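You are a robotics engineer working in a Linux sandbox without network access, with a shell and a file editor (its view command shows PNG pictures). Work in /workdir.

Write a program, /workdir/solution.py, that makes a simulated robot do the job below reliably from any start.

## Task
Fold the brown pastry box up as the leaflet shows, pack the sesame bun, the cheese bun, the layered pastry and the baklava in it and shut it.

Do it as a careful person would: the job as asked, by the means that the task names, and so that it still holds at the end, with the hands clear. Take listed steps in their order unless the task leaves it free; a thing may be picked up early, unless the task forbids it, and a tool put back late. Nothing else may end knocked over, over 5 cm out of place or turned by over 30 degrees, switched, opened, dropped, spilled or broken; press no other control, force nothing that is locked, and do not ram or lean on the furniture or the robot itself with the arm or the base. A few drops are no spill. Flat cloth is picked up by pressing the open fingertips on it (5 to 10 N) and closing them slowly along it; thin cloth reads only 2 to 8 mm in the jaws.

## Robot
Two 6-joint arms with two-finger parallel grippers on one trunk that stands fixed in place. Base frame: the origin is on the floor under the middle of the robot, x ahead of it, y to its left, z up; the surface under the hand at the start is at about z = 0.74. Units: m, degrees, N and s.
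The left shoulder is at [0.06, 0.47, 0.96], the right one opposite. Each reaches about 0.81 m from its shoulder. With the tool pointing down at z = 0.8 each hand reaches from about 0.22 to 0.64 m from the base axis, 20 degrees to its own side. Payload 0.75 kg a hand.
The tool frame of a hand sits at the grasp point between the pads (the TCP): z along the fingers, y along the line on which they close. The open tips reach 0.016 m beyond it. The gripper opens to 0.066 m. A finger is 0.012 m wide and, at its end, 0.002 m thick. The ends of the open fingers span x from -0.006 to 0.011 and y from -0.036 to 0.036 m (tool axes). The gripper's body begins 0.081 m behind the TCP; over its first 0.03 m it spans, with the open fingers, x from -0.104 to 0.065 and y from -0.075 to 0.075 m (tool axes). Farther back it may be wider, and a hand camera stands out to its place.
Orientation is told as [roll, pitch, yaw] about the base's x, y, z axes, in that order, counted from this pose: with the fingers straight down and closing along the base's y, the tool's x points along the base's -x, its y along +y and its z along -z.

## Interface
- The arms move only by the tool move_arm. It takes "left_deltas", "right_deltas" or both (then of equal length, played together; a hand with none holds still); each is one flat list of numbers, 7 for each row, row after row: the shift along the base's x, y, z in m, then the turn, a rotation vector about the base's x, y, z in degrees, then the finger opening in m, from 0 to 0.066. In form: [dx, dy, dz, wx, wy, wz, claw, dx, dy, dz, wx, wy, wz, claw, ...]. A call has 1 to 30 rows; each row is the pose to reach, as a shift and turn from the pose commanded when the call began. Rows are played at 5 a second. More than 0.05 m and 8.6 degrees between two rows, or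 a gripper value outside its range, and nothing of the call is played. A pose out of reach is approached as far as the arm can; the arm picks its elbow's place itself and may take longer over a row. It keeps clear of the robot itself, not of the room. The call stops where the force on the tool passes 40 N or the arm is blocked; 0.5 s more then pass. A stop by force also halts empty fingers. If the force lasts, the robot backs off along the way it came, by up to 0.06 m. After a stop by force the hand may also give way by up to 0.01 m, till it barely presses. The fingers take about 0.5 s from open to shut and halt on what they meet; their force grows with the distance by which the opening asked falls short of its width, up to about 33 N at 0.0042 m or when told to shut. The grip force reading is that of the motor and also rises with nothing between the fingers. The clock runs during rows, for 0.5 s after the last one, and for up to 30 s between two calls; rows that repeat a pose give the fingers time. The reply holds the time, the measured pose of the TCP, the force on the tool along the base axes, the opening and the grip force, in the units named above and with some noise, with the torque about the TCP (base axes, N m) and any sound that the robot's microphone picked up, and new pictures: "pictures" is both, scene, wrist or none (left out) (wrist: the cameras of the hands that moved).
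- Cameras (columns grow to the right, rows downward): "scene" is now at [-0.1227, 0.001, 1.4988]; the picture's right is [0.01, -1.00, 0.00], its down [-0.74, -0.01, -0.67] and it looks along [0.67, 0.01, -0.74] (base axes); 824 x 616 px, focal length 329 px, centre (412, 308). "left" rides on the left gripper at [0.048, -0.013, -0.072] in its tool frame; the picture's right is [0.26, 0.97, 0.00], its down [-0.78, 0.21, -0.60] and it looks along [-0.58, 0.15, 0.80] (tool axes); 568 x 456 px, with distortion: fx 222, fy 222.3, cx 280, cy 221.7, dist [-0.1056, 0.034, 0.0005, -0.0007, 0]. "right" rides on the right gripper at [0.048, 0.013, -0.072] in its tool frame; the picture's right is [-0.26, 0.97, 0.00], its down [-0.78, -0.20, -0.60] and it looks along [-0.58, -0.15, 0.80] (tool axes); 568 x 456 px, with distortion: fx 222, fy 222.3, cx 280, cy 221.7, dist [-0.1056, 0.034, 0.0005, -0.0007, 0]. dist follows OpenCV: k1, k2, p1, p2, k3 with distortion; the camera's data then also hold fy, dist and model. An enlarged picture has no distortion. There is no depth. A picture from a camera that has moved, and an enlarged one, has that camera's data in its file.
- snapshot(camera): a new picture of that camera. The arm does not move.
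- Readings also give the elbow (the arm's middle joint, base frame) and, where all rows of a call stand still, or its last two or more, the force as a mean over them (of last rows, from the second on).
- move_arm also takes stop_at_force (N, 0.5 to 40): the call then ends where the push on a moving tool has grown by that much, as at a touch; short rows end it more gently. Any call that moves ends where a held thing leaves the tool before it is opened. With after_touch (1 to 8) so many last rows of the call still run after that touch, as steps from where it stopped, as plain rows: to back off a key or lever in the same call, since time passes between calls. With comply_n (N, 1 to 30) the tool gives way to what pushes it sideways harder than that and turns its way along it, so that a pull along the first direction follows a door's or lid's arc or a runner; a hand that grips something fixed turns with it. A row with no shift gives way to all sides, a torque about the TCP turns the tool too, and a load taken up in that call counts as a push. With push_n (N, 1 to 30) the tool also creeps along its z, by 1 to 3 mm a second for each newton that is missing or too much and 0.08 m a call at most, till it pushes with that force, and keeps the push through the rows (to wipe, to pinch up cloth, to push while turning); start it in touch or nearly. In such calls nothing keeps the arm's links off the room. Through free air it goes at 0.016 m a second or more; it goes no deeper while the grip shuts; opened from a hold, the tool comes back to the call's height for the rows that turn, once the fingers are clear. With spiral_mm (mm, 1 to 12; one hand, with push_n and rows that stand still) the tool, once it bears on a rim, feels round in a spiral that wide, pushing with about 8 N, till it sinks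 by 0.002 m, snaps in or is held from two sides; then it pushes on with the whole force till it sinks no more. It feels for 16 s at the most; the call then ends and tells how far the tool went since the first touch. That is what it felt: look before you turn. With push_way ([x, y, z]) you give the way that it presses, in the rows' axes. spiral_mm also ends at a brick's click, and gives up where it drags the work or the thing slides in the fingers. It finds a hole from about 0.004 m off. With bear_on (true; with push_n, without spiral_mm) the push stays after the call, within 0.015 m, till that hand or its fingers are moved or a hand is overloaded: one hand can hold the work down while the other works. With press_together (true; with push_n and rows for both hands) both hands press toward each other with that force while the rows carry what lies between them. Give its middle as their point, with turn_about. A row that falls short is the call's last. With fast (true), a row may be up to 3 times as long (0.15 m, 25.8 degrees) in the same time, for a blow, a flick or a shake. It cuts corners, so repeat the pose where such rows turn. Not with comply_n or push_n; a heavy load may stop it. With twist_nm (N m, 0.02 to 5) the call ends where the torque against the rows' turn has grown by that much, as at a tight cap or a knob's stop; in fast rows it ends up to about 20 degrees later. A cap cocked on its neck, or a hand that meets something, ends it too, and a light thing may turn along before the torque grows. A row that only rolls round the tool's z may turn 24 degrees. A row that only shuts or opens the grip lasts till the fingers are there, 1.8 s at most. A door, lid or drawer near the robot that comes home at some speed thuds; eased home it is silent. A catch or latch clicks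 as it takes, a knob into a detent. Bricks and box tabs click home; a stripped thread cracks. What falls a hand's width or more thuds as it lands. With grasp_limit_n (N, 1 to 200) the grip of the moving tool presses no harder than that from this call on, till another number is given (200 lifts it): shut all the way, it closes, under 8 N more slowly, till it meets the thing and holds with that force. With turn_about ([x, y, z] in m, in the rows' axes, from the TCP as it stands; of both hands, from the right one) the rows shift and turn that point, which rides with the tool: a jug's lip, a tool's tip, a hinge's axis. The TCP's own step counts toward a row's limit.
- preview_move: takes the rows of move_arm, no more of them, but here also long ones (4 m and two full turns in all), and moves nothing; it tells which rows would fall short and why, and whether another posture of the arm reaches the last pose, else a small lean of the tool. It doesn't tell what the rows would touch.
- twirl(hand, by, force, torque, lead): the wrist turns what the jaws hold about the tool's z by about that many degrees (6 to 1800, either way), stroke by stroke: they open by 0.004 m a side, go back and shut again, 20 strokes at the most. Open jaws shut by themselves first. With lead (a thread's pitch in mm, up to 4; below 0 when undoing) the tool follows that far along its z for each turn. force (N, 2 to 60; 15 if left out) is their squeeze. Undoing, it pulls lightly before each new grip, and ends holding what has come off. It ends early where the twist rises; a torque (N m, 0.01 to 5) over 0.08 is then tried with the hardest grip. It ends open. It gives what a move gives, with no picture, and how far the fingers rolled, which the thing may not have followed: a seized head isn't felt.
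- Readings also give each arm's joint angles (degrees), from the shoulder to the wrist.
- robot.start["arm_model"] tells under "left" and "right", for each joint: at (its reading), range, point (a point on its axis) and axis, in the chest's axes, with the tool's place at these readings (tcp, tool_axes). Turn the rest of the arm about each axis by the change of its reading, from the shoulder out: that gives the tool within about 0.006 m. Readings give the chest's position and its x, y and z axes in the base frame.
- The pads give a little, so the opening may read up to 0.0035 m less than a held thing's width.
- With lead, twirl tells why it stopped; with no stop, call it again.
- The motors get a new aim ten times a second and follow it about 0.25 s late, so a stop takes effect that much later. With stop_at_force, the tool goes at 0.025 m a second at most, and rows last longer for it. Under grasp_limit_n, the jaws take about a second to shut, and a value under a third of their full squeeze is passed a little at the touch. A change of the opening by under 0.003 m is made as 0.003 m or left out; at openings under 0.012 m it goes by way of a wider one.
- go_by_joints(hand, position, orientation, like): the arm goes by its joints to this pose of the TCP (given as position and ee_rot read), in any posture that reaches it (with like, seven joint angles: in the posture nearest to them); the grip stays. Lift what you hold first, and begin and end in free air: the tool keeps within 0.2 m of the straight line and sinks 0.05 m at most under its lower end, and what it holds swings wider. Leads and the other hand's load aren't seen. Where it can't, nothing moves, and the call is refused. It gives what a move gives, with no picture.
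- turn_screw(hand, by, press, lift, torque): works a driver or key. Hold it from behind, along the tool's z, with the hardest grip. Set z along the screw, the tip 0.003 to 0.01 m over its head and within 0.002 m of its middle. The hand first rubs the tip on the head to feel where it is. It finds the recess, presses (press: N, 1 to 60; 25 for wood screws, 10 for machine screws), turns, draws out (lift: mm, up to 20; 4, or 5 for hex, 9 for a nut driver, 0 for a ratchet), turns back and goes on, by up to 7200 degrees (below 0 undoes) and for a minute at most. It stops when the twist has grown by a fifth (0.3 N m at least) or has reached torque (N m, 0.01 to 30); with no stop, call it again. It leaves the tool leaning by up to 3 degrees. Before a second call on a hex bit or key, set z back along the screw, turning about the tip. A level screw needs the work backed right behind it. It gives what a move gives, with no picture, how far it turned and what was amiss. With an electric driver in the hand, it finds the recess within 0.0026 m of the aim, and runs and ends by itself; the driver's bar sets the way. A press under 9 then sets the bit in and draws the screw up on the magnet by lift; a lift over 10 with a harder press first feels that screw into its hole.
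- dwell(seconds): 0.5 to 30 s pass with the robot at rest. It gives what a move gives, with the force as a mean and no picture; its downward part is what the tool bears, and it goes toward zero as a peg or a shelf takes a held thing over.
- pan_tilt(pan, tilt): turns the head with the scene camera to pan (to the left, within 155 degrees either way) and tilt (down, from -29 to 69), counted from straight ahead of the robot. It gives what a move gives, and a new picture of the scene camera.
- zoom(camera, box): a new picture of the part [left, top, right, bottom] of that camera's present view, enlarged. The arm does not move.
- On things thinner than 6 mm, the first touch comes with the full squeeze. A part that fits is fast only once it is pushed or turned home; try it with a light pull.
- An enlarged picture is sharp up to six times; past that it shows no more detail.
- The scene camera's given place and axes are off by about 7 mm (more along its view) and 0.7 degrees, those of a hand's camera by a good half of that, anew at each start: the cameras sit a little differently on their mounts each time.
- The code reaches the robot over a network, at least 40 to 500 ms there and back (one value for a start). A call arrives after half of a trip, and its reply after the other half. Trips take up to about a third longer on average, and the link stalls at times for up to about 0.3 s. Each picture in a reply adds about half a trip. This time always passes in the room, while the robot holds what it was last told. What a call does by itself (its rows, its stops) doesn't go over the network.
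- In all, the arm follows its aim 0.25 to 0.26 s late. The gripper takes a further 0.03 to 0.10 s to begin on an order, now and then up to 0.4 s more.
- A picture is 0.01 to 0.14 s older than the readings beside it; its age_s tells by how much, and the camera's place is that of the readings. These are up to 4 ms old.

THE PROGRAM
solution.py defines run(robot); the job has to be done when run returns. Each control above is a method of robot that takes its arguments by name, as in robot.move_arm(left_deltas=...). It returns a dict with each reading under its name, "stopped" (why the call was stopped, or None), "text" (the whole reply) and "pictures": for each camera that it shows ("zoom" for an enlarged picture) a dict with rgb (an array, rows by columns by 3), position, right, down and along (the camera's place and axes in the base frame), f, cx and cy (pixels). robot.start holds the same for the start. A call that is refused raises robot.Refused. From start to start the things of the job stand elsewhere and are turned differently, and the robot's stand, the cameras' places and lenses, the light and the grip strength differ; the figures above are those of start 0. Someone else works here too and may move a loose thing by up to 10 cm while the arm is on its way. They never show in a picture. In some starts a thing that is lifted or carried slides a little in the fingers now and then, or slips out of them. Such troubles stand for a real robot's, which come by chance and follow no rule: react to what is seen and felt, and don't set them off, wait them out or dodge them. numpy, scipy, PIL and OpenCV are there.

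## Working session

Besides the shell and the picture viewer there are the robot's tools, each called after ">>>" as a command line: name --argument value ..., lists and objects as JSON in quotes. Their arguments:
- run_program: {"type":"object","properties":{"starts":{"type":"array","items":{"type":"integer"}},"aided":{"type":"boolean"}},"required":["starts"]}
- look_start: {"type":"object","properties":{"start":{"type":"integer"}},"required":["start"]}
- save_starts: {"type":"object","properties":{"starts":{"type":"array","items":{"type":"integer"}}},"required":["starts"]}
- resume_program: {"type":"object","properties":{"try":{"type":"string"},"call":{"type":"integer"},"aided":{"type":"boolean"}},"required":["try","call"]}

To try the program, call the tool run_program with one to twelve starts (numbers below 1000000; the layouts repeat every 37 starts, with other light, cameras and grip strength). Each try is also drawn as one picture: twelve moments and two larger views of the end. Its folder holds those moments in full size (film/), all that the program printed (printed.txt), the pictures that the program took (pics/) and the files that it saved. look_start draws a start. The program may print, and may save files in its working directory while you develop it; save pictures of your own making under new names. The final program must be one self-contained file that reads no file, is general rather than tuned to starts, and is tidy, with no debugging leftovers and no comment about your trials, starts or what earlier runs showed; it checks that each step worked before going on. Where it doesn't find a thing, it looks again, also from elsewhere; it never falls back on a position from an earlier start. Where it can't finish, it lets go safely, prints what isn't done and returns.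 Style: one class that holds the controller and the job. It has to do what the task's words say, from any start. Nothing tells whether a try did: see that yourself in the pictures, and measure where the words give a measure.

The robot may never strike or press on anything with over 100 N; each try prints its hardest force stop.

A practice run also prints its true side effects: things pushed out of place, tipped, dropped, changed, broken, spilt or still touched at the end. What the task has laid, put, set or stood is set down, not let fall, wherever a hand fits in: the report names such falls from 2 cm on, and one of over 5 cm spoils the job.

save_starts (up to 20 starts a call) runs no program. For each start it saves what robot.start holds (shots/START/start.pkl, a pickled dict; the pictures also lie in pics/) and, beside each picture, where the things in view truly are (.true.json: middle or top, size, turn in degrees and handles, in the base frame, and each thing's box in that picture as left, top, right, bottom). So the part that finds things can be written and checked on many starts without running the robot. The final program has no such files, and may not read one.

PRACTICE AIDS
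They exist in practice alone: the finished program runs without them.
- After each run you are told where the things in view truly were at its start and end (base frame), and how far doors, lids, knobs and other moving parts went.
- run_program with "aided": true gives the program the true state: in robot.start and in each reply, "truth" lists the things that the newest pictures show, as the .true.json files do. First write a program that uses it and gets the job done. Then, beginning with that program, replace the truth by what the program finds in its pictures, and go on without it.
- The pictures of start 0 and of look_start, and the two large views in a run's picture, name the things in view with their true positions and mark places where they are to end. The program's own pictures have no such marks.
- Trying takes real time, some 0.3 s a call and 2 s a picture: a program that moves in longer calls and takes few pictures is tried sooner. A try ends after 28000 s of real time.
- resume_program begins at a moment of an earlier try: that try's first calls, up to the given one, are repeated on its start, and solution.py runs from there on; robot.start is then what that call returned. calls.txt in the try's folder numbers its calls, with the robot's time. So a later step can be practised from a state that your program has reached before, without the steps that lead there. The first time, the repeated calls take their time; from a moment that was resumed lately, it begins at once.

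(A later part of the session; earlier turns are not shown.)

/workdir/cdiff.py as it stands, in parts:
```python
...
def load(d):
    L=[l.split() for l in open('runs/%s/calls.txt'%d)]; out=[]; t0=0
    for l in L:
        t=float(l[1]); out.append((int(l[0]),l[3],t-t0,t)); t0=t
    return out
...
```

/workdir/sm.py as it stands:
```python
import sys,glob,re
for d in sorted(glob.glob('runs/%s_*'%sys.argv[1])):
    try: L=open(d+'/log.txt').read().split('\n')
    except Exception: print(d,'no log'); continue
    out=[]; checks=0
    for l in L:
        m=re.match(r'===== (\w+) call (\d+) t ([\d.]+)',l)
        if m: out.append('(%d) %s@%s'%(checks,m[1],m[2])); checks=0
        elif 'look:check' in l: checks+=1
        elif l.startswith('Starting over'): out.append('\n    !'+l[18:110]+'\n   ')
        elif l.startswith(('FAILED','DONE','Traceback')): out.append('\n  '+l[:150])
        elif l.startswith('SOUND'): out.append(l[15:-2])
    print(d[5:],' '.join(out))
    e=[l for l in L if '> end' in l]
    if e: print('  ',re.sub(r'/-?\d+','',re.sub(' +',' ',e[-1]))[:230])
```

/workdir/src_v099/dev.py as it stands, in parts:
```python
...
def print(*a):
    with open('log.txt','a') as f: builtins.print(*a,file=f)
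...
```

```bash
cd /workdir && cp final_v099.py solution.py && python3 sm.py 100; grep -n "  >\|bring_to\|=====\|edge" runs/100_start31/log.txt | cut -c1-200 | head -70
```

```text
100_start24 (0) s0@0 (0) s1@19 (3) s2@117 (4) s3@162 click, click (3) s4@220 (3) s5@254 (4) s6@292 (1) s7@304 
    !the arm was stopped: stopped in row 5 (right hand): the held thing left the tool; the comman
    (6) s8@420 (1) end@440 
  DONE t 1062.7
    > end [441] true [0.35, 0.106, 0.742] 0.0 tilt 0 est-true [-2.2 -4.1] -0.4 fw=89.5? top=94.9? in=84.3? bw=88 lid=92? flap=88? S+=90? S-=90? W+=90? W-=90? E+f=90? E+b=90 E-f=90? E-b=90
100_start27 (0) s0@0 (0) s1@19 (3) s2@117 (4) s3@162 click, click (3) s4@219 (3) s5@253 (4) s6@290 (1) s7@302 (4) s8@396 (1) end@418 
  DONE t 1033.3
    > end [419] true [0.349, 0.116, 0.741] -1.0 tilt 0 est-true [-0.2 1.4] -1.1 fw=89.5? top=94.6? in=84.6? bw=88 lid=92? flap=88? S+=90? S-=90? W+=90? W-=90? E+f=90? E+b=90 E-f=90? E-b=90
100_start28 (0) s0@0 (0) s1@19 (3) s2@117 (4) s3@172 click, click (3) s4@239 (3) s5@273 (4) s6@310 (1) s7@322 (5) s8@412 (1) end@432 
  DONE t 1131.2
    > end [433] true [0.355, 0.111, 0.741] 1.0 tilt 0 est-true [-2.8 -2.6] -0.3 fw=89.5? top=94.8? in=84.4? bw=88 lid=92? flap=88? S+=90? S-=90? W+=90? W-=90? E+f=90? E+b=90 E-f=90? E-b=90
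100_start31 (0) s0@0 (0) s1@19 
  FAILED raising the sides a side does not stay up
    > end [283] true [0.376, 0.183, 0.742] -2.0 tilt 0 est-true [10.2 -2.7] -2.8 bw=3 lid=-2 S+=89? S-=20? W-=1 E+f=-15? E+b=-41 E-f=0? E-b=0
1:===== s0 call 0 t 0.0
9:  > look:calibrate [11] true [0.278, 0.052, 0.741] 22.0 tilt 0 est-true [  0.1 -10.6] 21.3 q 1.00 
16:  > look:calibrate [19] true [0.278, 0.052, 0.741] 22.0 tilt 0 est-true [ 6.5 -6.3] 21.7 q 1.00 
21:  > cal [19] true [0.278, 0.052, 0.741] 22.0 tilt 0 est-true [ 6.5 -6.3] 21.7  
22:edge 0.228
23:===== s1 call 19 t 70.5
24:  bring_to [330. 170.   0.] from [284.5  45.7  21.7]
25:  > look:confirm_box [21] true [0.278, 0.052, 0.741] 22.0 tilt 0 est-true [ 6.4 -6.3] 21.7 q 1.00 
29:  > look:confirm_box [26] true [0.278, 0.052, 0.742] 22.0 tilt 0 est-true [ 6.5 -6.2] 21.6 q 1.00 
34:  > look:bring_to [32] true [0.316, 0.155, 0.742] 7.0 tilt 0 est-true [ 7.1 -5.9] 6.2 q 1.00 
35:  > look:confirm_box [34] true [0.316, 0.155, 0.742] 7.0 tilt 0 est-true [ 7.1 -5.9] 6.2 q 0.99 
39:  > look:confirm_box [39] true [0.316, 0.155, 0.742] 7.0 tilt 0 est-true [ 7.2 -5.9] 6.1 q 0.99 
44:  > look:bring_to [45] true [0.326, 0.175, 0.742] 1.0 tilt 0 est-true [ 8.1 -6. ] 1.0 q 0.99 
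45:  > look:confirm_box [48] true [0.326, 0.175, 0.742] 1.0 tilt 0 est-true [ 7.9 -5.9] 1.0 q 0.99 
48:  > look:raise_side [51] true [0.326, 0.175, 0.741] 1.0 tilt 0 est-true [ 8.2 -5.3] 1.0 q 0.99 
56:  > look:pry [59] true [0.326, 0.176, 0.741] 2.0 tilt 0 est-true [ 7.3 -5.6] 1.5 q 0.93 S+=9/11
67:  > look:check [70] true [0.325, 0.175, 0.742] 2.0 tilt 0 est-true [ 7.7 -5.8] 1.9 q 0.94 S+=92?/93 E+f=-41?/-41 E+b=-41/-41
68:  bring_to [385. 175.   0.] from [332.7 169.2   1.9]
69:  > look:confirm_box [72] true [0.325, 0.175, 0.742] 2.0 tilt 0 est-true [ 7.7 -5.8] 1.9 q 0.97 S+=92/93 E+f=-41/-41 E+b=-41/-41
74:  > look:bring_to [80] true [0.373, 0.181, 0.742] 0.0 tilt 0 est-true [ 8.6 -6.5] -0.7 q 0.88 S+=90?/93 E+f=-14?/-41 E+b=-41/-41
75:  > look:confirm_box [83] true [0.373, 0.181, 0.742] 0.0 tilt 0 est-true [ 8.6 -6.4] -0.7 q 0.87 S+=90/93 E+f=-14/-41 E+b=-41/-41
78:  > look:confirm_box [88] true [0.372, 0.181, 0.741] 0.0 tilt 0 est-true [ 7.9 -6.3] -0.8 q 0.94 S+=90/93 E+f=-16/-41 E+b=-41/-41
86:  > look:check [103] true [0.37, 0.18, 0.741] -1.0 tilt 0 est-true [10.2 -6.2] -1.7 q 0.74 bw=3/0 lid=-1/0 S+=89?/93 S-=20?/19 W-=1/0 E+f=-18?/-41 E+b=-41/-41 E-b=0/-1
87:  bring_to [385. 175.   0.] from [380.2 173.8  -1.7]
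88:  > look:confirm_box [105] true [0.37, 0.18, 0.741] -1.0 tilt 0 est-true [ 8.9 -6. ] -1.2 q 0.80 bw=3/0 lid=-1/0 S+=89/93 S-=20/19 W-=1/0 E+f=-18/-41 E+b=-41/-41 E-b=0/-1
91:  > look:raise_side [108] true [0.37, 0.18, 0.741] -1.0 tilt 0 est-true [10.3 -5.8] -1.7 q 0.76 bw=3/0 lid=-1?/0 S+=89/93 S-=20/19 W-=1?/0 E+f=-18/-41 E+b=-41/-41 E-b=0?/-1
103:  > look:check [119] true [0.372, 0.18, 0.741] -1.0 tilt 0 est-true [10.2 -2.9] -2.1 q 0.73 bw=3/0 lid=-2/0 S+=89?/93 S-=20?/4 W-=1/0 E+f=-17?/-41 E+b=-41/-41 E-b=0/-3
104:  bring_to [385. 175.   0.] from [382.2 177.1  -2.1]
105:  > look:confirm_box [122] true [0.372, 0.18, 0.741] -1.0 tilt 0 est-true [10.  -6.6] -2.0 q 0.71 bw=3/0 lid=-2/0 S+=89/93 S-=20/4 W-=1?/0 E+f=-17/-41 E+b=-41/-41 E-b=0/-3
109:  > look:confirm_box [127] true [0.372, 0.18, 0.741] -1.0 tilt 0 est-true [10.8 -1.2] -2.3 q 0.83 bw=3/0 lid=-2?/0 S+=89/93 S-=20/4 W-=1?/0 E+f=-17/-41 E+b=-41/-41 E-b=0?/-3
118:  > look:check [142] true [0.374, 0.184, 0.741] -2.0 tilt 0 est-true [10.2 -6.1] -3.0 q 0.74 bw=4/0 lid=-1/0 S+=90?/93 S-=19?/18 W-=1/0 E+f=-18?/-41 E+b=-41/-41 E-b=0/-2
119:  bring_to [385. 175.   0.] from [384.2 177.9  -3. ]
121:  > look:confirm_box [144] true [0.374, 0.184, 0.741] -2.0 tilt 0 est-true [ 8.6 -6.3] -2.5 q 0.72 bw=4/0 lid=-1/0 S+=90/93 S-=19/18 W-=1/0 E+f=-18/-41 E+b=-41/-41 E-b=0/-2
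127:  > look:bring_to [152] true [0.373, 0.182, 0.743] -2.0 tilt 1 est-true [11.  -3.3] -2.4 q 0.79 bw=3/0 lid=-2/0 S+=89?/93 S-=19?/18 W-=1/0 E+f=-19?/-41 E+b=-41/-41 E-b=0/-2
128:  > look:confirm_box [154] true [0.373, 0.182, 0.743] -2.0 tilt 1 est-true [10.8 -3.3] -2.4 q 0.74 bw=3/0 lid=-2/0 S+=89/93 S-=19/18 W-=1/0 E+f=-19/-41 E+b=-41/-41 E-b=0/-2
133:  > look:bring_to [162] true [0.372, 0.18, 0.743] -1.0 tilt 1 est-true [10.8 -4.5] -1.4 q 0.87 bw=3/0 lid=-2/0 S+=89?/93 S-=19?/18 W-=1/0 E+f=-18?/-41 E+b=-41/-41 E-b=0/-2
134:  > look:confirm_box [164] true [0.372, 0.18, 0.743] -1.0 tilt 1 est-true [10.7 -4.4] -1.4 q 0.94 bw=3/0 lid=-2/0 S+=89/93 S-=19/18 W-=1/0 E+f=-18/-41 E+b=-41/-41 E-b=0/-2
137:  > look:raise_side [167] true [0.372, 0.181, 0.741] -1.0 tilt 0 est-true [ 9.5 -2.2] -2.2 q 0.80 bw=3/0 lid=-2?/0 S+=89/93 S-=19/18 W-=1?/0 E+f=-18/-41 E+b=-41/-41 E-b=0?/-2
149:  > look:check [178] true [0.374, 0.181, 0.741] -2.0 tilt 0 est-true [10.4 -2.8] -2.7 q 0.73 bw=3/0 lid=-2/0 S+=89?/93 S-=19?/16 W-=1/0 E+f=-16?/-41 E+b=-41/-41 E-f=0?/1 E-b=0/-5
150:  bring_to [385. 175.   0.] from [384.4 178.2  -2.7]
151:  > look:confirm_box [180] true [0.374, 0.181, 0.741] -2.0 tilt 0 est-true [10.3 -2.2] -2.7 q 0.71 bw=3/0 lid=-2/0 S+=89/93 S-=19/16 W-=1/0 E+f=-16/-41 E+b=-41/-41 E-f=0?/1 E-b=0/-5
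156:  > look:bring_to [188] true [0.371, 0.178, 0.742] -1.0 tilt 0 est-true [10.6 -4.4] -1.9 q 0.77 bw=3/0 lid=-2/0 S+=89?/93 S-=19?/16 W-=1/0 E+f=-19?/-41 E+b=-41/-41 E-f=0?/1 E-b=0/-5
157:  > look:confirm_box [190] true [0.371, 0.178, 0.742] -1.0 tilt 0 est-true [10.4 -5.7] -1.8 q 0.87 bw=3/0 lid=-2/0 S+=89/93 S-=19/16 W-=1/0 E+f=-19/-41 E+b=-41/-41 E-f=0/1 E-b=0/-5
160:  > look:raise_side [193] true [0.371, 0.178, 0.741] -1.0 tilt 0 est-true [10.2 -2.2] -2.3 q 0.83 bw=3/0 lid=-2?/0 S+=89/93 S-=19/16 W-=1?/0 E+f=-18/-41 E+b=-41/-41 E-f=0/1 E-b=0?/-5
172:  > look:check [204] true [0.375, 0.177, 0.741] -2.0 tilt 0 est-true [10.4 -2.4] -3.2 q 0.76 bw=3/0 lid=-2/0 S+=89?/93 S-=20?/16 W-=1/0 E+f=-17?/-41 E+b=-41/-41 E-f=0?/1 E-b=0/-4
173:  bring_to [385. 175.   0.] from [385.4 174.6  -3.2]
174:  > look:confirm_box [206] true [0.375, 0.177, 0.741] -2.0 tilt 0 est-true [10.2 -2. ] -3.2 q 0.71 bw=3/0 lid=-2/0 S+=89/93 S-=20/16 W-=1/0 E+f=-17/-41 E+b=-41/-41 E-f=0?/1 E-b=0/-4
179:  > look:bring_to [214] true [0.372, 0.179, 0.743] -1.0 tilt 1 est-true [10.7 -4. ] -1.7 q 0.77 bw=3/0 lid=-2/0 S+=89?/93 S-=20?/16 W-=1/0 E+f=-18?/-41 E+b=-41/-41 E-f=0?/1 E-b=0/-4
180:  > look:confirm_box [216] true [0.372, 0.179, 0.743] -1.0 tilt 1 est-true [10.6 -5. ] -1.6 q 0.87 bw=3/0 lid=-2/0 S+=89/93 S-=20/16 W-=1/0 E+f=-18/-41 E+b=-41/-41 E-f=0/1 E-b=0/-4
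183:  > look:raise_side [219] true [0.372, 0.179, 0.741] -1.0 tilt 0 est-true [ 9.8 -2.4] -2.3 q 0.82 bw=3/0 lid=-2?/0 S+=89/93 S-=20/16 W-=1?/0 E+f=-18/-41 E+b=-41/-41 E-f=0/1 E-b=0?/-4
195:  > look:check [230] true [0.376, 0.177, 0.742] -2.0 tilt 0 est-true [10.1 -2.6] -3.4 q 0.76 bw=3/0 lid=-2/0 S+=89?/93 S-=20?/16 W-=1/0 E+f=-16?/-41 E+b=-41/-41 E-f=0?/1 E-b=0/-4
196:  bring_to [385. 175.   0.] from [386.1 174.4  -3.4]
197:  > look:confirm_box [232] true [0.376, 0.177, 0.742] -2.0 tilt 0 est-true [10.  -6.2] -3.4 q 0.70 bw=3/0 lid=-2/0 S+=89/93 S-=20/16 W-=1/0 E+f=-16/-41 E+b=-41/-41 E-f=0?/1 E-b=0/-4
202:  > look:bring_to [240] true [0.374, 0.184, 0.742] -1.0 tilt 0 est-true [ 9.5 -3.1] -1.6 q 0.77 bw=3/0 lid=-2/0 S+=89?/93 S-=20?/16 W-=1/0 E+f=-15?/-41 E+b=-41/-41 E-f=0?/1 E-b=0/-4
203:  > look:confirm_box [242] true [0.374, 0.184, 0.742] -1.0 tilt 0 est-true [ 9.4 -2.9] -1.6 q 0.82 bw=3/0 lid=-2/0 S+=89/93 S-=20/16 W-=1/0 E+f=-15/-41 E+b=-41/-41 E-f=0/1 E-b=0/-4
206:  > look:raise_side [245] true [0.374, 0.184, 0.741] -1.0 tilt 0 est-true [ 9.3 -3.1] -1.6 q 0.84 bw=3/0 lid=-2?/0 S+=89/93 S-=20/16 W-=1?/0 E+f=-15/-41 E+b=-41/-41 E-f=0/1 E-b=0?/-4
218:  > look:check [256] true [0.376, 0.183, 0.741] -2.0 tilt 0 est-true [ 9.6 -2.7] -2.8 q 0.77 bw=3/0 lid=-2/0 S+=89?/93 S-=20?/16 W-=1/0 E+f=-16?/-41 E+b=-41/-41 E-f=0?/1 E-b=0/-4
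219:  bring_to [385. 175.   0.] from [385.6 180.3  -2.8]
221:  > look:confirm_box [258] true [0.376, 0.183, 0.741] -2.0 tilt 0 est-true [ 9.4 -6.4] -2.7 q 0.73 bw=3/0 lid=-2/0 S+=89/93 S-=20/16 W-=1/0 E+f=-16/-41 E+b=-41/-41 E-f=0?/1 E-b=0/-4
226:  > look:bring_to [266] true [0.373, 0.183, 0.742] -1.0 tilt 0 est-true [ 9.6 -4.8] -1.8 q 0.79 bw=3/0 lid=-2/0 S+=89?/93 S-=20?/16 W-=1/0 E+f=-18?/-41 E+b=-41/-41 E-f=0?/1 E-b=0/-4
227:  > look:confirm_box [268] true [0.373, 0.183, 0.742] -1.0 tilt 0 est-true [ 9.5 -4.8] -1.8 q 0.85 bw=3/0 lid=-2/0 S+=89/93 S-=20/16 W-=1/0 E+f=-18/-41 E+b=-41/-41 E-f=0/1 E-b=0/-4
230:  > look:raise_side [271] true [0.373, 0.184, 0.741] -1.0 tilt 0 est-true [ 9.8 -2.6] -2.1 q 0.84 bw=3/0 lid=-2?/0 S+=89/93 S-=20/16 W-=1?/0 E+f=-17/-41 E+b=-41/-41 E-f=0/1 E-b=0?/-4
242:  > look:check [282] true [0.376, 0.183, 0.742] -2.0 tilt 0 est-true [10.2 -2.7] -2.8 q 0.77 bw=3/0 lid=-2/0 S+=89?/93 S-=20?/16 W-=1/0 E+f=-15?/-41 E+b=-41/-41 E-f=0?/1 E-b=0/-4
244:  > end [283] true [0.376, 0.183, 0.742] -2.0 tilt 0 est-true [10.2 -2.7] -2.8  bw=3/0 lid=-2/0 S+=89?/93 S-=20?/16 W-=1/0 E+f=-15?/-41 E+b=-41/-41 E-f=0?/1 E-b=0/-4
```

```bash
cd /workdir && grep -n "pastries\|  down\|carry\|MOVED\|Starting" runs/100_start27/log.txt | cut -c1-420 | head -30; grep -n "pastries\|  down\|carry\|MOVED\|Starting" runs/100_start28/log.txt | cut -c1-420 | head -40
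```

```text
236:  pastries [('bun', '0.90', 'r0.01', 'l0', 'che [ 1.7 -1. ] dyaw -2 B[ 140.5 -485.7   19. ]'), ('bun', '0.85', 'r0.17', 'l0', 'ses [1.4 0.4] dyaw -2 B[  55.2 -385.    19. ]'), ('bak', '0.80', 'r0.08', 'l0', 'bak [ 4.2 -0.9] dyaw 0 B[ 156.3 -405.7   16. ]'), ('lay', '0.59', 'r0.11', 'l0', 'lay [ 1.5 -0.8] dyaw -1 B[  38.5 -465.    17. ]')]
237:  carry bun [31. 29.] swing 77 tip 0 tool [  5.3  48.5 -87.3]
240:  down bun 0.99 lift 0.000 ses [1.9 2. ] dyaw -0 B[  55.2 -385.    19. ]
242:  down bun 0.99 lift 0.000 ses [2.2 1.9] dyaw -1 B[  55.2 -385.    19. ]
245:MOVED sesame bun [324..325] [-24. 412.  72.]
247:MOVED sesame bun [325..326] [ -1.   0. -70.]
249:MOVED sesame bun [326..327] [ 0.  0. -3.]
254:  pastries [('bun', '0.74', 'r0.12', 'l0', 'ses [1.4 3.1] dyaw 3 B[29.2 28.5 18. ]'), ('bun', '0.90', 'r0.01', 'l0', 'che [ 1.7 -1. ] dyaw -2 B[ 143.6 -484.5   19. ]'), ('bak', '0.81', 'r0.08', 'l0', 'bak [ 4.1 -0.7] dyaw 0 B[ 158.9 -404.4   16. ]')]
255:  carry bun [-31. -31.] swing -104 tip 0 tool [  3.2   6.7 -99.7]
258:  down bun 0.98 lift 0.000 che [4.2 2. ] dyaw 0 B[ 143.6 -484.5   19. ]
259:MOVED cheese bun [352..353] [-12.  28.   0.]
261:  down bun 0.92 lift 0.000 che [4.2 2.4] dyaw -3 B[ 131.3 -456.6   19. ]
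262:MOVED baklava [354..355] [2. 2. 0.]
265:MOVED cheese bun [356..357] [-160.  429.   67.]
268:MOVED cheese bun [357..358] [  0.   0. -68.]
274:  pastries [('bun', '0.80', 'r0.02', 'l0', 'che [-0.2  0.9] dyaw -8 B[-32.8 -29.   18. ]'), ('bun', '0.73', 'r0.14', 'l0', 'ses [-1.7  0.9] dyaw 10 B[28.8 28.4 18. ]'), ('bak', '0.82', 'r0.08', 'l0', 'bak [ 2.3 -0.8] dyaw -0 B[ 160.8 -401.6   16. ]')]
275:  carry baklava [ 37. -37.] swing -104 tip 0 tool [  3.9  20.  -97.9]
278:  down baklava 0.97 lift 0.000 bak [2.9 2.6] dyaw -0 B[ 160.8 -401.6   16. ]
280:  down baklava 0.98 lift 0.000 bak [3.2 2.1] dyaw 0 B[ 160.8 -401.6   16. ]
283:MOVED baklava [387..388] [-124.  369.   74.]
286:MOVED baklava [388..389] [  0.   0. -70.]
288:MOVED baklava [389..390] [ 0.  0. -5.]
293:  pastries [('bun', '0.78', 'r0.02', 'l0', 'che [0.  1.9] dyaw 0 B[-32.8 -29.   18. ]'), ('bak', '0.76', 'r0.08', 'l0', 'bak [1.  2.1] dyaw -0 B[ 34.2 -33.6  15. ]'), ('bun', '0.72', 'r0.14', 'l0', 'ses [-1.4  0.5] dyaw 2 B[28.8 28.4 18. ]'), ('lay', '0.57', 'r0.13', 'l0', 'che [  4.  -32.9] dyaw 84 B[-32.8 -29.   18. ]')]
298:MOVED sesame bun [399..400] [0. 3. 0.]
307:MOVED sesame bun [408..409] [ 0. 10.  0.]
308:MOVED cheese bun [408..409] [0. 9. 0.]
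309:MOVED baklava [408..409] [0. 8. 0.]
311:MOVED sesame bun [409..410] [0. 3. 0.]
66:MOVED pastry box leaflet [44..69] [5. 0. 0.]
262:  pastries [('bak', '0.98', 'r0.28', 'l0', 'bak [-10.2  -5.3] dyaw -1 B[  10.7 -510.6   16. ]'), ('bun', '0.95', 'r0.16', 'l0', 'che [-9.2 -5.2] dyaw -1 B[  11.5 -428.6   19. ]'), ('bun', '0.95', 'r0.24', 'l0', 'ses [-10.4  -7.2] dyaw -2 B[ 114.7 -511.4   19. ]'), ('lay', '0.93', 'r0.22', 'l0', 'lay [-8. -7.] dyaw -1 B[ 115.5 -429.4   17. ]')]
263:  carry bun [31. 29.] swing 87 tip 0 tool [  6.2  49.9 -86.4]
267:  down bun 0.99 lift 0.000 ses [-9.2 -5.6] dyaw -1 B[ 114.7 -511.4   19. ]
269:  down bun 0.99 lift 0.000 ses [-9.1 -5.4] dyaw -2 B[ 114.7 -511.4   19. ]
271:MOVED sesame bun [343..344] [ 0. -3.  0.]
273:MOVED sesame bun [344..345] [-81. 541.  69.]
276:MOVED sesame bun [345..346] [  2.   5. -68.]
282:  pastries [('bun', '0.71', 'r0.26', 'l0', 'ses [-2.4 -2.6] dyaw -1 B[35.  31.6 18. ]'), ('bak', '0.97', 'r0.28', 'l0', 'bak [-10.2  -5.3] dyaw -1 B[  13.5 -510.6   16. ]'), ('bun', '0.95', 'r0.17', 'l0', 'che [-8.9 -5.3] dyaw 1 B[  14.  -428.5   19. ]'), ('lay', '0.93', 'r0.22', 'l0', 'lay [-8.  -6.9] dyaw -1 B[ 118.  -428.9   17. ]')]
283:  carry bun [-31. -31.] swing -90 tip 0 tool [  0.1  13.9 -99. ]
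286:  down bun 0.96 lift 0.000 che [-7.7 -3.3] dyaw 1 B[  14.  -428.5   19. ]
288:  down bun 0.97 lift 0.000 che [-8.  -3.6] dyaw 0 B[  14.  -428.5   19. ]
291:MOVED cheese bun [363..364] [-42. 403.  71.]
294:MOVED cheese bun [364..365] [  2.   4. -70.]
301:  pastries [('bun', '0.71', 'r0.26', 'l0', 'ses [-2.5 -2.5] dyaw 5 B[35.5 31.6 18. ]'), ('bun', '0.71', 'r0.12', 'l0', 'che [-3.8 -1.8] dyaw 4 B[-27.2 -22.7  18. ]'), ('bak', '0.98', 'r0.28', 'l0', 'bak [-10.2  -5.2] dyaw -1 B[  13.5 -510.5   16. ]'), ('lay', '0.93', 'r0.22', 'l0', 'lay [-8.  -6.9] dyaw -1 B[ 118.1 -428.9   17. ]')]
302:  carry layered pastry [-34.  40.] swing 88 tip 0 tool [  0.2  40.7 -91.4]
305:  down layered pastry 0.92 lift 0.000 lay [-8.4 -5. ] dyaw -1 B[ 118.1 -428.9   17. ]
307:  down layered pastry 0.95 lift 0.000 lay [-8.2 -4.7] dyaw -0 B[ 118.1 -428.9   17. ]
310:MOVED layered pastry [381..382] [-145.  471.   69.]
312:MOVED layered pastry [382..383] [  1.   0. -70.]
318:  pastries [('bun', '0.71', 'r0.27', 'l0', 'ses [-2.6 -2.4] dyaw 5 B[34.5 31.6 18. ]'), ('bun', '0.70', 'r0.12', 'l0', 'che [-3.8 -0.9] dyaw 6 B[-28.2 -22.8  18. ]'), ('lay', '0.70', 'r0.20', 'l0', 'lay [-2.  -1.9] dyaw -1 B[-30.5  40.2  16. ]'), ('bak', '0.98', 'r0.28', 'l0', 'bak [-10.3  -5.2] dyaw -1 B[  12.9 -510.6   16. ]')]
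319:  carry baklava [ 37. -37.] swing 88 tip 0 tool [  0.2  27.6 -96.1]
322:  down baklava 0.92 lift 0.000 bak [-9.7 -3.4] dyaw -0 B[  12.9 -510.6   16. ]
324:  down baklava 0.95 lift 0.000 bak [-9.8 -3.7] dyaw -1 B[  12.9 -510.6   16. ]
327:MOVED baklava [400..401] [ 32. 477.  69.]
329:MOVED baklava [401..402] [ -1.  -1. -68.]
335:  pastries [('bun', '0.72', 'r0.27', 'l0', 'ses [-2.1 -2.9] dyaw -3 B[35.6 31.6 18. ]'), ('bun', '0.68', 'r0.12', 'l0', 'che [-3.7 -3.3] dyaw -7 B[-27.1 -22.8  18. ]'), ('bak', '0.66', 'r0.22', 'l0', 'bak [ 4.7 -2.6] dyaw -1 B[ 42.  -34.3  16. ]'), ('lay', '0.69', 'r0.19', 'l0', 'lay [-2.7 -2.1] dyaw -0 B[-29.5  40.2  16. ]')]
```

```bash
cd /workdir && sed -n 68,104p runs/100_start31/log.txt | cut -c1-220; sed -n 134,149p runs/100_start31/log.txt | cut -c1-220; ls runs/100_start31/pics | grep png | sed -n 20,60p | tr '\n' ' '
```

```text
  bring_to [385. 175.   0.] from [332.7 169.2   1.9]
  > look:confirm_box [72] true [0.325, 0.175, 0.742] 2.0 tilt 0 est-true [ 7.7 -5.8] 1.9 q 0.97 S+=92/93 E+f=-41/-41 E+b=-41/-41
[73] hover:1084 l B [84.6  1.6 40.7] err [0.1 1.6 0.7] F [ 0.4 -0.2  1.2] g 25.8 q [ 42  35  92  -7  56 132]
[74] grip_wall:1157 l B [85.1  1.4 38.8] err [ 0.6  1.4 -1.2] F [2.3 0.3 5.3] g 2.1 q [ 42  35  92  -7  55 132]
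[75] lead:1169 l B [136.9   2.9  39.6] err [ 0.   1.7 -0.4] F [-4.9  4.4 -0.1] g 2.0 q [ 37  42  79  -7  61 126]
[76] release_wall:1160 l B [86.1  1.8 40.2] err [1.7 1.8 0.2] F [-3.6  2.1  1.1] g 26.0 q [ 37  42  79  -7  62 126]
  > look:bring_to [80] true [0.373, 0.181, 0.742] 0.0 tilt 0 est-true [ 8.6 -6.5] -0.7 q 0.88 S+=90?/93 E+f=-14?/-41 E+b=-41/-41
  > look:confirm_box [83] true [0.373, 0.181, 0.742] 0.0 tilt 0 est-true [ 8.6 -6.4] -0.7 q 0.87 S+=90/93 E+f=-14/-41 E+b=-41/-41
[84] hover:1084 l B [84.8 50.9 41.6] err [0.4 1.  1.6] F [ 1.  -0.2  1. ] g 26.0 q [ 34  38  87  -7  59 -59]
[85] grip_wall:1157 l B [83.5 51.5 39.3] err [-0.9  1.6 -0.7] F [0.1 0.9 4.5] g 2.0 q [ 34  38  87  -7  58 -59]
  > look:confirm_box [88] true [0.372, 0.181, 0.741] 0.0 tilt 0 est-true [ 7.9 -6.3] -0.8 q 0.94 S+=90/93 E+f=-16/-41 E+b=-41/-41
[89] hover:1084 r B [-107.9  -50.    18.8] err [-2.7  0.2 -0.8] F [-1.6 -1.5  1. ] g 0.0 q [ 67  51  70  19  32 146]
[90] press_down:1099 r B [-106.7  -49.3    7.7] err [-1.5  0.9  2.1] F [-1.6 -2.6 24.6] g 0.0 q [ 67  53  70  19  30 146]
[91] crease_by_tipping:1234 l B [ -4.1  51.6 155.1] err [ 2.4  1.6 -0.1] F [ 5.4 -3.3 -3.5] g 2.1 q [ 60   5 133 -86  43  31]
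[92] crease_by_tipping:1236 l B [60.8 53.3 95.9] err [ 0.3  3.3 -0.2] F [-2.7  4.   0.2] g 2.1 q [ 41  20 108 -27  40 -37]
[93] crease_by_tipping:1237 r B [-107.7  -90.    75.1] err [2.3 0.2 0.3] F [ 2.7  4.6 -2.4] g 0.0 q [ 65  39  83  20  32 145]
[94] crease_by_tipping:1238 l B [83.9 49.5 40.4] err [-0.6 -0.5  0.4] F [-4.5  2.4  1.4] g 2.0 q [ 34  37  88  -7  57 -59]
[95] release_wall:1160 l B [84.3 50.1 40.1] err [-0.2  0.1  0.1] F [-3.8  1.8  1.5] g 26.0 q [ 34  37  87  -7  58 -59]
  > look:check [103] true [0.37, 0.18, 0.741] -1.0 tilt 0 est-true [10.2 -6.2] -1.7 q 0.74 bw=3/0 lid=-1/0 S+=89?/93 S-=20?/19 W-=1/0 E+f=-18?/-41 E+b=-41/-41 E-b=0/-1
  bring_to [385. 175.   0.] from [380.2 173.8  -1.7]
  > look:confirm_box [105] true [0.37, 0.18, 0.741] -1.0 tilt 0 est-true [ 8.9 -6. ] -1.2 q 0.80 bw=3/0 lid=-1/0 S+=89/93 S-=20/19 W-=1/0 E+f=-18/-41 E+b=-41/-41 E-b=0/-1
[106] hover:1084 r B [ 18.1 -74.4  20.2] err [-0.7  0.9  1.7] F [0.9 1.7 0.5] g 0.0 q [54 58 58 27 38 38]
[107] press_down:1099 r B [ 17.8 -75.2   5.7] err [-1.   0.   1.3] F [-0.9 -1.7 24.4] g 0.0 q [54 59 57 28 37 37]
  > look:raise_side [108] true [0.37, 0.18, 0.741] -1.0 tilt 0 est-true [10.3 -5.8] -1.7 q 0.76 bw=3/0 lid=-1?/0 S+=89/93 S-=20/19 W-=1?/0 E+f=-18/-41 E+b=-41/-41 E-b=0?/-1
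[110] hover:1084 l B [-146.4    6.4   20.3] err [-0.9  1.4  0.7] F [ 0.3 -0.3  1.9] g 65.9 q [ 60  20 124 -20  34 158]
STOPPED None ["left hand out of reach, approached as far as the arm can: row 1 (row 1: the arm would meet the robot's body; short by 0.004 m and 0.0 degrees)"]
[111] pry:1254 l B [-146.4    6.2   19.2] err [-10.9   1.2  13.7] F [0.5 0.3 1.1] g 65.9 q [ 60  21 124 -20  34 158]
[111] pry:1254 r B [ 16.9 -75.3   5.8] err [-1.   0.1  1.3] F [-1.2 -2.1 26.9] g 0.0 q [54 59 57 28 37 37]
[112] pry:1262 l B [-144.3    9.5   56.8] err [-17.9   3.3  11. ] F [-0.6  0.5 -3. ] g 65.9 q [ 60  15 123 -18  41 155]
[112] pry:1262 r B [ 17.1 -75.    5.7] err [-0.8  0.4  1.2] F [-8.4 -6.7 27. ] g 0.0 q [54 59 57 27 38 37]
[113] raise_side:1302 l B [-71.5  33.9  21.9] err [-24.9   8.9   1.9] F [-2.2  1.1  0.8] g 20.0 q [ 50  23 120 -17  37 145]
[114] raise_side:1304 l B [-71.7  35.   15.8] err [-26.9  10.    0. ] F [-2.3  1.4  1.4] g 20.0 q [ 50  24 120 -17  36 145]
[115] raise_side:1305 l B [-125.1   25.9   55.1] err [-27.6   0.9   8.9] F [ 2.2 -3.  -1. ] g 20.0 q [ 58  14 126 -17  40 152]
SETTLE left [-27.1   2.    8.7]
SETTLE right [21.  -9.   1.2]
  > look:check [119] true [0.372, 0.18, 0.741] -1.0 tilt 0 est-true [10.2 -2.9] -2.1 q 0.73 bw=3/0 lid=-2/0 S+=89?/93 S-=20?/4 W-=1/0 E+f=-17?/-41 E+b=-41/-41 E-b=0/-3
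  bring_to [385. 175.   0.] from [382.2 177.1  -2.1]
  > look:confirm_box [164] true [0.372, 0.18, 0.743] -1.0 tilt 1 est-true [10.7 -4.4] -1.4 q 0.94 bw=3/0 lid=-2/0 S+=89/93 S-=19/18 W-=1/0 E+f=-18/-41 E+b=-41/-41 E-b=0/-2
[165] hover:1084 r B [ 14.6 -77.3  15.3] err [-3.5 -2.2 -3.2] F [-3.4 -5.6  2.3] g 0.0 q [54 59 56 26 40 39]
[166] press_down:1099 r B [ 16.3 -75.1   5.7] err [-1.8  0.   1.3] F [-1.8 -2.7 25.6] g 0.0 q [54 60 56 27 39 37]
  > look:raise_side [167] true [0.372, 0.181, 0.741] -1.0 tilt 0 est-true [ 9.5 -2.2] -2.2 q 0.80 bw=3/0 lid=-2?/0 S+=89/93 S-=19/18 W-=1?/0 E+f=-18/-41 E+b=-41/-41 E-b=0?/-2
[169] hover:1084 l B [-145.2    5.5   20.7] err [0.4 0.5 1.7] F [0.1 0.6 1.3] g 65.9 q [ 59  20 125 -20  33 156]
STOPPED None ["left hand out of reach, approached as far as the arm can: row 2 (row 2: the arm would meet the robot's body; short by 0.008 m and 0.0 degrees)"]
[170] pry:1254 l B [-145.2    5.3   18.1] err [-9.6  0.3 13.1] F [ 0.3 -0.6  1.9] g 65.9 q [ 59  20 125 -20  33 157]
[170] pry:1254 r B [ 18.8 -77.9   5.8] err [-1.7  0.1  1.3] F [-1.4 -3.7 26.4] g 0.0 q [54 60 56 27 39 37]
[171] pry:1262 l B [-143.2    8.3   54.7] err [-18.1   3.1   9.5] F [-0.4 -0.2 -3.1] g 65.9 q [ 59  15 124 -18  40 153]
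[171] pry:1262 r B [ 18.9 -77.6   5.7] err [-1.5  0.4  1.3] F [-9.  -7.9 27. ] g 0.0 q [54 60 55 27 39 38]
[172] raise_side:1302 l B [-72.5  33.1  21.4] err [-25.9   8.1   1.4] F [-3.   1.2  2. ] g 19.6 q [ 50  23 121 -17  36 144]
[173] raise_side:1304 l B [-71.7  33.8  14.7] err [-26.9   8.8  -1.1] F [-1.9  1.6  1.6] g 19.6 q [ 50  24 120 -17  35 144]
[174] raise_side:1305 l B [-125.4   25.6   53.2] err [-27.9   0.6   7. ] F [ 1.5 -2.3 -1.7] g 19.6 q [ 57  14 127 -17  39 150]
SETTLE left [-26.9   1.6   8. ]
SETTLE right [ 21.9 -10.    2.5]
  > look:check [178] true [0.374, 0.181, 0.741] -2.0 tilt 0 est-true [10.4 -2.8] -2.7 q 0.73 bw=3/0 lid=-2/0 S+=89?/93 S-=19?/16 W-=1/0 E+f=-16?/-41 E+b=-41/-41 E-f=0?/1 E-b=0/-5
030_zoom.png 037_zoom.png 043_zoom.png 044_zoom.png 046_zoom.png 052_zoom.png 059_zoom.png 060_zoom.png 063_zoom.png 067_zoom.png 076_zoom.png 077_left.png 090_zoom.png 091_zoom.png 093_zoom.png 102_zoom.png 103_zoom.png 106_zoom.png 113_zoom.png 129_zoom.png 130_zoom.png 133_zoom.png 136_zoom.png 148_zoom.png 149_zoom.png 152_zoom.png 158_zoom.png 174_zoom.png 175_zoom.png 177_zoom.png 185_zoom.png 186_zoom.png 188_zoom.png 195_zoom.png 196_zoom.png 199_zoom.png 202_zoom.png 213_zoom.png 214_zoom.png 216_zoom.png 224_zoom.png 
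```

```bash
cd /workdir && cat mont.py; cat pv.py | head -60; ls runs/100_start27/pics | grep png | tail -45 | tr '\n' ' '; echo;  ls runs/099_start27/pics | grep png | sed -n 75,130p | tr '\n' ' '
```

```text
import sys
from PIL import Image
# usage: mont.py cols width files...
cols=int(sys.argv[1]); w=int(sys.argv[2]); fs=sys.argv[3:]
h=w*3//4
W=Image.new('RGB',(cols*w,-(-len(fs)//cols)*h))
for k,f in enumerate(fs):
    im=Image.open(f); im.thumbnail((w,h),Image.LANCZOS) if im.size[0]>w or im.size[1]>h else None
    W.paste(im,((k%cols)*w,(k//cols)*h))
W.save('/workdir/m.png')
from hm import *
import json,pickle
def load(path):
    j=json.load(open(path.replace('.png','.json'))); j=dict(j); j['rgb']=cv2.imread(path)[...,::-1].copy()
    for k,a in (('f','focal'),('f','fx')):
        if k not in j and a in j: j[k]=j[a]
    return make_view(j)
def kept(v):
    w=make_view(dict(rgb=cv2.imdecode(v['png'],1),position=v['pose'][:3,3],right=v['pose'][:3,0],down=v['pose'][:3,1],along=v['pose'][:3,2],f=v['focal'][0],fy=v['focal'][1],cx=v['centre'][0]+.5,cy=v['centre'][1]+.5,dist=v['lens'])); return w
def true(s):
    T={}
    for f in glob.glob(f'shots/{s}/pics/*.true.json'):
        j=json.load(open(f)); j=j if isinstance(j,list) else j.get('things',j)
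        for t in j: T[t['name']]=t
    return T
def start(s): return make_view(pickle.load(open(f'shots/{s}/start.pkl','rb'))['pictures']['scene'])
353_zoom.png 354_zoom.png 356_zoom.png 363_zoom.png 364_zoom.png 365_zoom.png 366_zoom.png 370_right.png 372_right.png 383_zoom.png 384_zoom.png 385_zoom.png 386_zoom.png 387_zoom.png 388_zoom.png 391_right.png 393_right.png 395_right.png 397_right.png 400_right.png 404_right.png 406_right.png 415_zoom.png 416_zoom.png 417_zoom.png 418_zoom.png 419_zoom.png 420_zoom.png 424_right.png 426_right.png 428_right.png 430_right.png 432_right.png 436_right.png 438_right.png 447_zoom.png 448_zoom.png 450_zoom.png 452_zoom.png 459_zoom.png 460_zoom.png 461_zoom.png 472_zoom.png 473_zoom.png 474_zoom.png 
365_zoom.png 366_zoom.png 367_zoom.png 370_right.png 372_right.png 374_right.png 376_right.png 379_right.png 383_right.png 385_right.png 394_zoom.png 395_zoom.png 396_zoom.png 397_zoom.png 398_zoom.png 402_right.png 404_right.png 406_right.png 408_right.png 410_right.png 414_right.png 416_right.png 425_zoom.png 426_zoom.png 428_zoom.png 429_zoom.png 430_zoom.png 433_right.png 435_right.png 437_right.png 439_right.png 441_right.png 443_zoom.png 444_zoom.png 445_zoom.png 446_zoom.png 447_zoom.png 448_zoom.png 452_right.png 454_right.png 456_right.png 458_right.png 460_right.png 462_zoom.png 463_zoom.png 464_zoom.png 465_zoom.png 466_zoom.png 467_zoom.png 470_right.png 472_right.png 474_right.png 476_right.png 479_right.png 481_zoom.png 482_zoom.png 
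```

```bash
cd /workdir && P=runs/099_start27/pics; python3 mont.py 3 520 $P/395_zoom.png $P/396_zoom.png $P/402_right.png $P/406_right.png $P/408_right.png $P/410_right.png
```

```text
(no output)
```

View /workdir/m.png

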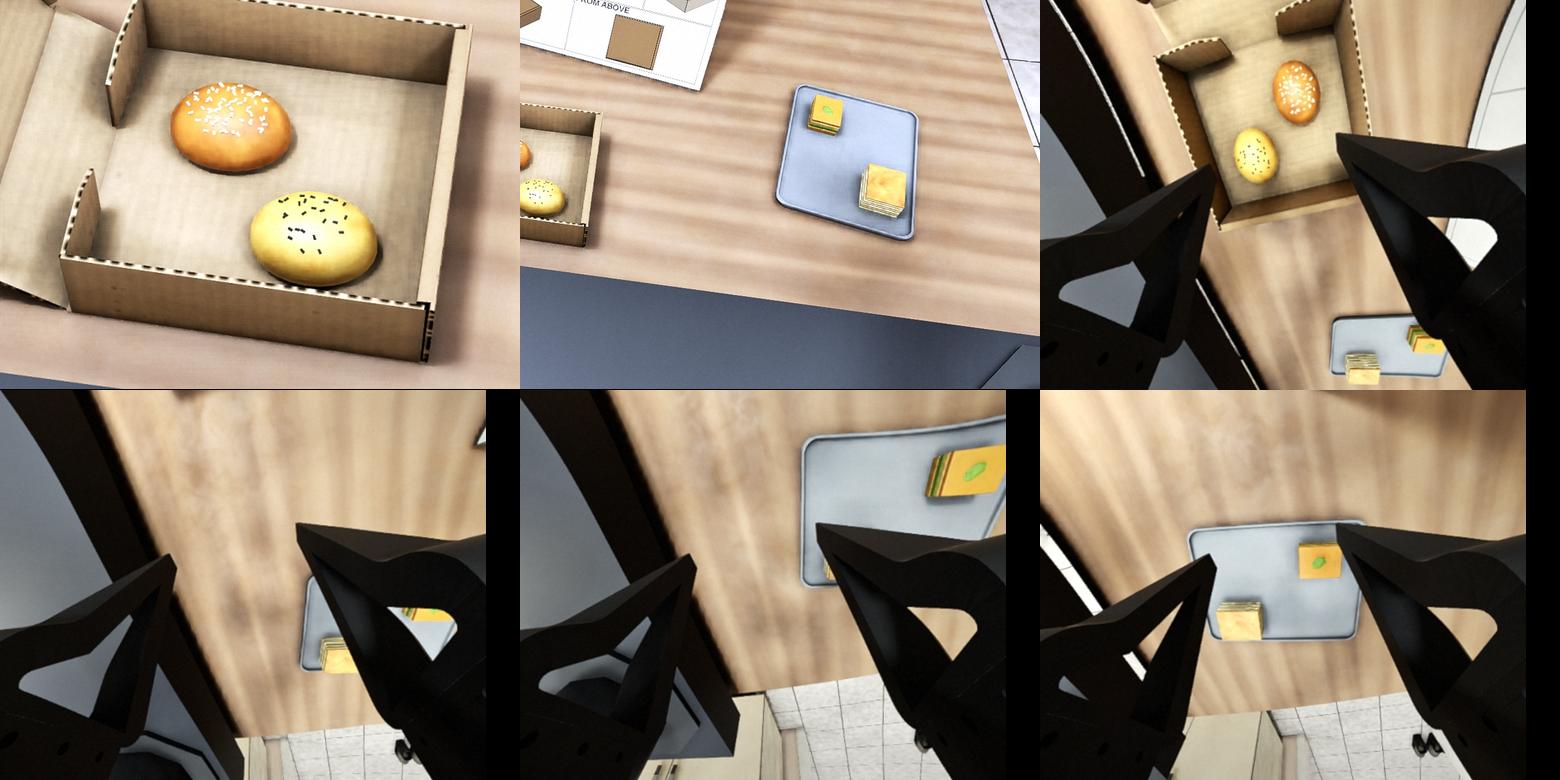

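```bash
cd /workdir && ls runs/100_start27/pics | grep -c true; cat runs/100_start27/pics/385_zoom.json; echo; grep -l "find_pastries" t*.py; ls runs | sed 's/_.*//' | sort | uniq -c | tail -22 | tr '\n' ' '; cat hm.py | head -20; ls shots | tr '\n' ' '; nproc; free -g | head -2
```

```text
0
{"position": [-0.1299, 0.0109, 1.4901], "right": [0.1405, -0.9901, 0.0], "down": [-0.8017, -0.1137, -0.5869], "along": [0.581, 0.0824, -0.8097], "f": 2673.6, "cx": 468.0, "cy": 168.0, "age_s": 0.094}
t19.py
t21.py
t23.py
t50.py
      1 079       1 080       1 081       8 082       1 083       1 084       1 085       1 086       1 087       1 088      12 089       4 090      12 091       6 092       6 093       8 094       1 095       1 096       1 097      10 098      12 099       4 100 # dev: offline hand model + clearance checks
import glob,numpy as np
from scipy.spatial import cKDTree
exec(''.join(open(p).read() for p in sorted(glob.glob('src/[a-z]_*.py'))))
np.set_printoptions(precision=1,suppress=True,linewidth=200)
def blk(x,y,z,h=0.006):
    g=np.stack(np.meshgrid(*[np.linspace(a,b,max(2,int((b-a)/h)+1)) for a,b in (x,y,z)],indexing='ij'),-1)
    m=np.ones(g.shape[:3],bool); m[1:-1,1:-1,1:-1]=False; return g[m]
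BODY=np.vstack([blk((-.033,.033),(-.075,.075),(-.125,-.097)),blk((-.035,.035),(-.035,.035),(-.24,-.125)),blk((-.104,-.06),(-.023,.023),(-.16,-.105)),blk((-.06,-.03),(-.02,.02),(-.175,-.15)),blk((.04,.065),(-.022,.022),(-.11,-.088))])
def fingers(gap):
    out=[]
    for d in np.arange(0,.097,.004):
        w=min(.005+d*.3,.028); t=min(.002+d*.42,.024)
        for s in (1,-1):
            out+= [(x,s*(gap/2+y),-d) for x in np.linspace(-w,w,2+int(w/.003)) for y in (0,t)]
    return np.array(out)
def cloud(p,R,gap,finger=0,body=False):
    pts=BODY if body else np.vstack([BODY,fingers(gap)])
    return p+(pts-[0,finger*gap/2,0])@R.T
def dist(a,b): return cKDTree(a).query(b)[0].min()
0 1 10 11 12 13 14 15 16 17 18 19 2 3 4 5 6 7 8 9 2
               total        used        free      shared  buff/cache   available
Mem:               3           0           3           0           0           3
```

```bash
cd /workdir && cat t23.py; cat t50.py; cat t21.py | head -40
```

```text
from pv import *
ims=[]
for f in sorted(glob.glob('runs/068*/pics/*zoom.png'))[-3:]:
    v=load(f); F=find_pastries(v,(.35,.10),.08); print([(p.kind.name,p.xy*1e3,round(p.yaw),round(p.match,2)) for p in F])
    im=v.rgb[...,::-1].copy()
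    for p in F: cv2.polylines(im,[cv2.convexHull(project(v,apply(flat_pose(*p.xy,p.yaw),p.kind.points)).astype(np.int32))],True,(255,0,0),1)
    c=project(v,np.array([[.35,.1,.76]]))[0]; ims.append(cv2.getRectSubPix(im,(500,450),(float(c[0]),float(c[1]))))
cv2.imwrite('m.png',np.hstack(ims))
from rp import *
import time
d='runs/083_start42'
st=pickle.loads(zlib.decompress(base64.b64decode(open(d+'/state_s7.txt').read().split()[1])))
b=job(); b.__dict__.update(st)
B=flat_pose(.3483,.0997,-.4)
for n,q,xyB in ((401,[14,20,107,1,53,66],(96,-462)),(403,[14,24,109,1,47,67],(96,-462)),(417,[21,19,109,1,52,87],(81,-420)),(419,[21,24,110,1,46,87],(81,-420)),(434,[25,21,105,0,52,105],(86,-387)),(436,[27,22,112,-1,44,124],(64,-389))):
    v=load(d+'/pics/%d_right.png'%n); v.camera=RIGHT; v.q=np.radians(q); v.pose=b.camera_pose(v,b.joint_offset[RIGHT],b.mount[RIGHT])
    xy=apply(B,vec(*xyB,0)/1e3)[:2]
    for lift in (0,.007,.014,.021,.028,.035):
        t=time.time(); f=find_pastries(v,xy,0.035,lift)
        print(n,lift,[(p.kind.name[:3],'%.2f'%p.match,((vec(*p.xy,0)-B[:3,3])@B[:3,:3])[:2]*1000,round(p.yaw)) for p in f],'%.1fs'%(time.time()-t))
from pv import *
np.set_printoptions(precision=2)
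N=('sesame bun','cheese bun','layered pastry','baklava'); D=[]
for s in (1,3,6,12,13,14,16,17,18):
    d=pickle.load(open(f'runs/070_start{s}/data.pkl','rb')); T=d['T']
    vs=[(w['tag'],kept(w)) for w in d['views'][2:]]
    b=[p for p in find_pastries(vs[0][1],T['baklava']['centre'],.02)][0]; off=b.xy-T['baklava']['centre'][:2]
    for tag,v in vs:
        o=''
        for n in N:
            if tag not in('pan',n): continue
            xy=T[n]['centre'][:2]+off; grid=np.arange(-0.018,0.018,0.001); log=top_view(v,v.log,xy[0]+grid,xy[1]+grid,0.022); h=(log[...,1]-log[...,0])
            o+=' %s p98.5 %.2f'%(n[:3],np.percentile(h[yellowness(log)>.2],98.5))
            if 'bun' in n: D.append((v,vec(*xy,T[n]['yaw']))); f=fit_pastry(v,BUN,D[-1][1]); o+=' m %.2f/%.2f'%(pastry_match(v,BUN,D[-1][1]),f.match)
        pass
def kind(x):
    c,s=cos_sin(np.arange(0,360,15)); w,l,h,z0,pw=x
    t=np.radians([-80,-50,-25,0,20,40,60,80]); zz=np.where(t<0,z0+z0*np.sin(t),z0+(h-z0)*np.sin(t)); r=np.cos(t)**pw
    return SimpleNamespace(points=np.vstack([np.c_[c*a*w/2,s*a*l/2,np.full(24,z+PASTRY_BASE)] for z,a in zip(zz,r)]))
x=np.array([.0533,.0685,.0301,.0065,.8]); sc=np.array([.001,.001,.001,.002,.1]); P=[p for v,p in D]
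for it in range(4):
    F=[fit_pastry(v,kind(x),p) for (v,_),p in zip(D,P)]; P=[vec(*f.xy,f.yaw) for f in F]
    print(x*1e3,np.mean([f.match for f in F]),'yaw sd',np.std([p[2]-q[2] for p,(v,q) in zip(P,D)]))
    r=minimize(lambda y:-np.mean([pastry_match(v,kind(x+y[:5]*sc),p+np.r_[unit((p[:2]-v.pose[:2,3]))*y[5]/1e3,0]) for (v,_),p in zip(D,P)]),np.zeros(6),method='Nelder-Mead',options=dict(initial_simplex=np.vstack([np.zeros(6),np.eye(6)]),maxfev=200)); x=x+r.x[:5]*sc
```

```bash
cd /workdir && cat > zl.py <<'E'
import sys,glob,json
def zooms(d):
    out=[]
    for f in sorted(glob.glob(d+'/pics/*_zoom.json')):
        out.append((f.replace('.json','.png'),json.load(open(f))['f']))
    return out
def counts(d):
    z=zooms(d); return [(z[i][0],z[i+1][0] if i+1<len(z) and 700<z[i+1][1]<1300 else None) for i in range(len(z)) if z[i][1]>2000]
if __name__=='__main__':
    print([(f[-12:-9],round(x)) for f,x in zooms(sys.argv[1])][-60:])
E
python3 zl.py runs/099_start28; ls runs/099_start28/pics | grep png | tail -75 | tr '\n' ' '
```

```text
[('250', 1131), ('264', 1131), ('266', 1340), ('272', 1137), ('275', 1349), ('283', 1296), ('285', 1296), ('293', 1279), ('295', 1287), ('298', 1287), ('307', 1331), ('315', 1322), ('325', 1349), ('334', 1331), ('343', 1331), ('351', 1331), ('361', 1388), ('364', 1438), ('366', 1493), ('374', 1505), ('375', 2717), ('376', 1112), ('389', 1449), ('390', 1438), ('391', 2717), ('392', 1112), ('406', 1438), ('407', 1438), ('408', 2717), ('409', 1112), ('423', 1438), ('424', 1438), ('425', 2717), ('426', 1112), ('440', 1438), ('441', 1438), ('442', 2717), ('443', 1112), ('456', 1438), ('457', 1438), ('458', 2717), ('459', 1112), ('475', 1438), ('476', 2717), ('477', 1112), ('494', 1438), ('495', 1438), ('496', 2717), ('497', 1112), ('516',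 1438), ('517', 2717), ('518', 1112), ('537', 1438), ('538', 2717), ('539', 1112), ('559', 1438), ('560', 2717), ('566', 1505), ('573', 1731), ('583', 1397)]
307_zoom.png 315_zoom.png 325_zoom.png 334_zoom.png 343_zoom.png 351_zoom.png 361_zoom.png 364_zoom.png 366_zoom.png 374_zoom.png 375_zoom.png 376_zoom.png 380_right.png 382_right.png 389_zoom.png 390_zoom.png 391_zoom.png 392_zoom.png 396_right.png 399_right.png 406_zoom.png 407_zoom.png 408_zoom.png 409_zoom.png 413_right.png 415_right.png 423_zoom.png 424_zoom.png 425_zoom.png 426_zoom.png 430_right.png 432_right.png 440_zoom.png 441_zoom.png 442_zoom.png 443_zoom.png 447_right.png 449_right.png 456_zoom.png 457_zoom.png 458_zoom.png 459_zoom.png 463_right.png 466_right.png 475_zoom.png 476_zoom.png 477_zoom.png 480_right.png 484_right.png 486_right.png 494_zoom.png 495_zoom.png 496_zoom.png 497_zoom.png 500_right.png 504_right.png 506_right.png 516_zoom.png 517_zoom.png 518_zoom.png 521_right.png 525_right.png 527_right.png 537_zoom.png 538_zoom.png 539_zoom.png 543_right.png 547_right.png 549_right.png 559_zoom.png 560_zoom.png 564_right.png 566_zoom.png 573_zoom.png 583_zoom.png 
```

```bash
cd /workdir && P=runs/099_start28/pics; python3 mont.py 5 330 $P/376_zoom.png $P/380_right.png $P/382_right.png $P/392_zoom.png $P/396_right.png $P/399_right.png $P/409_zoom.png $P/413_right.png $P/415_right.png $P/426_zoom.png $P/432_right.png $P/443_zoom.png $P/449_right.png $P/459_zoom.png $P/466_right.png $P/476_zoom.png $P/477_zoom.png $P/496_zoom.png $P/497_zoom.png $P/517_zoom.png $P/518_zoom.png $P/538_zoom.png $P/539_zoom.png $P/560_zoom.png $P/564_right.png
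```

```text
(no output)
```

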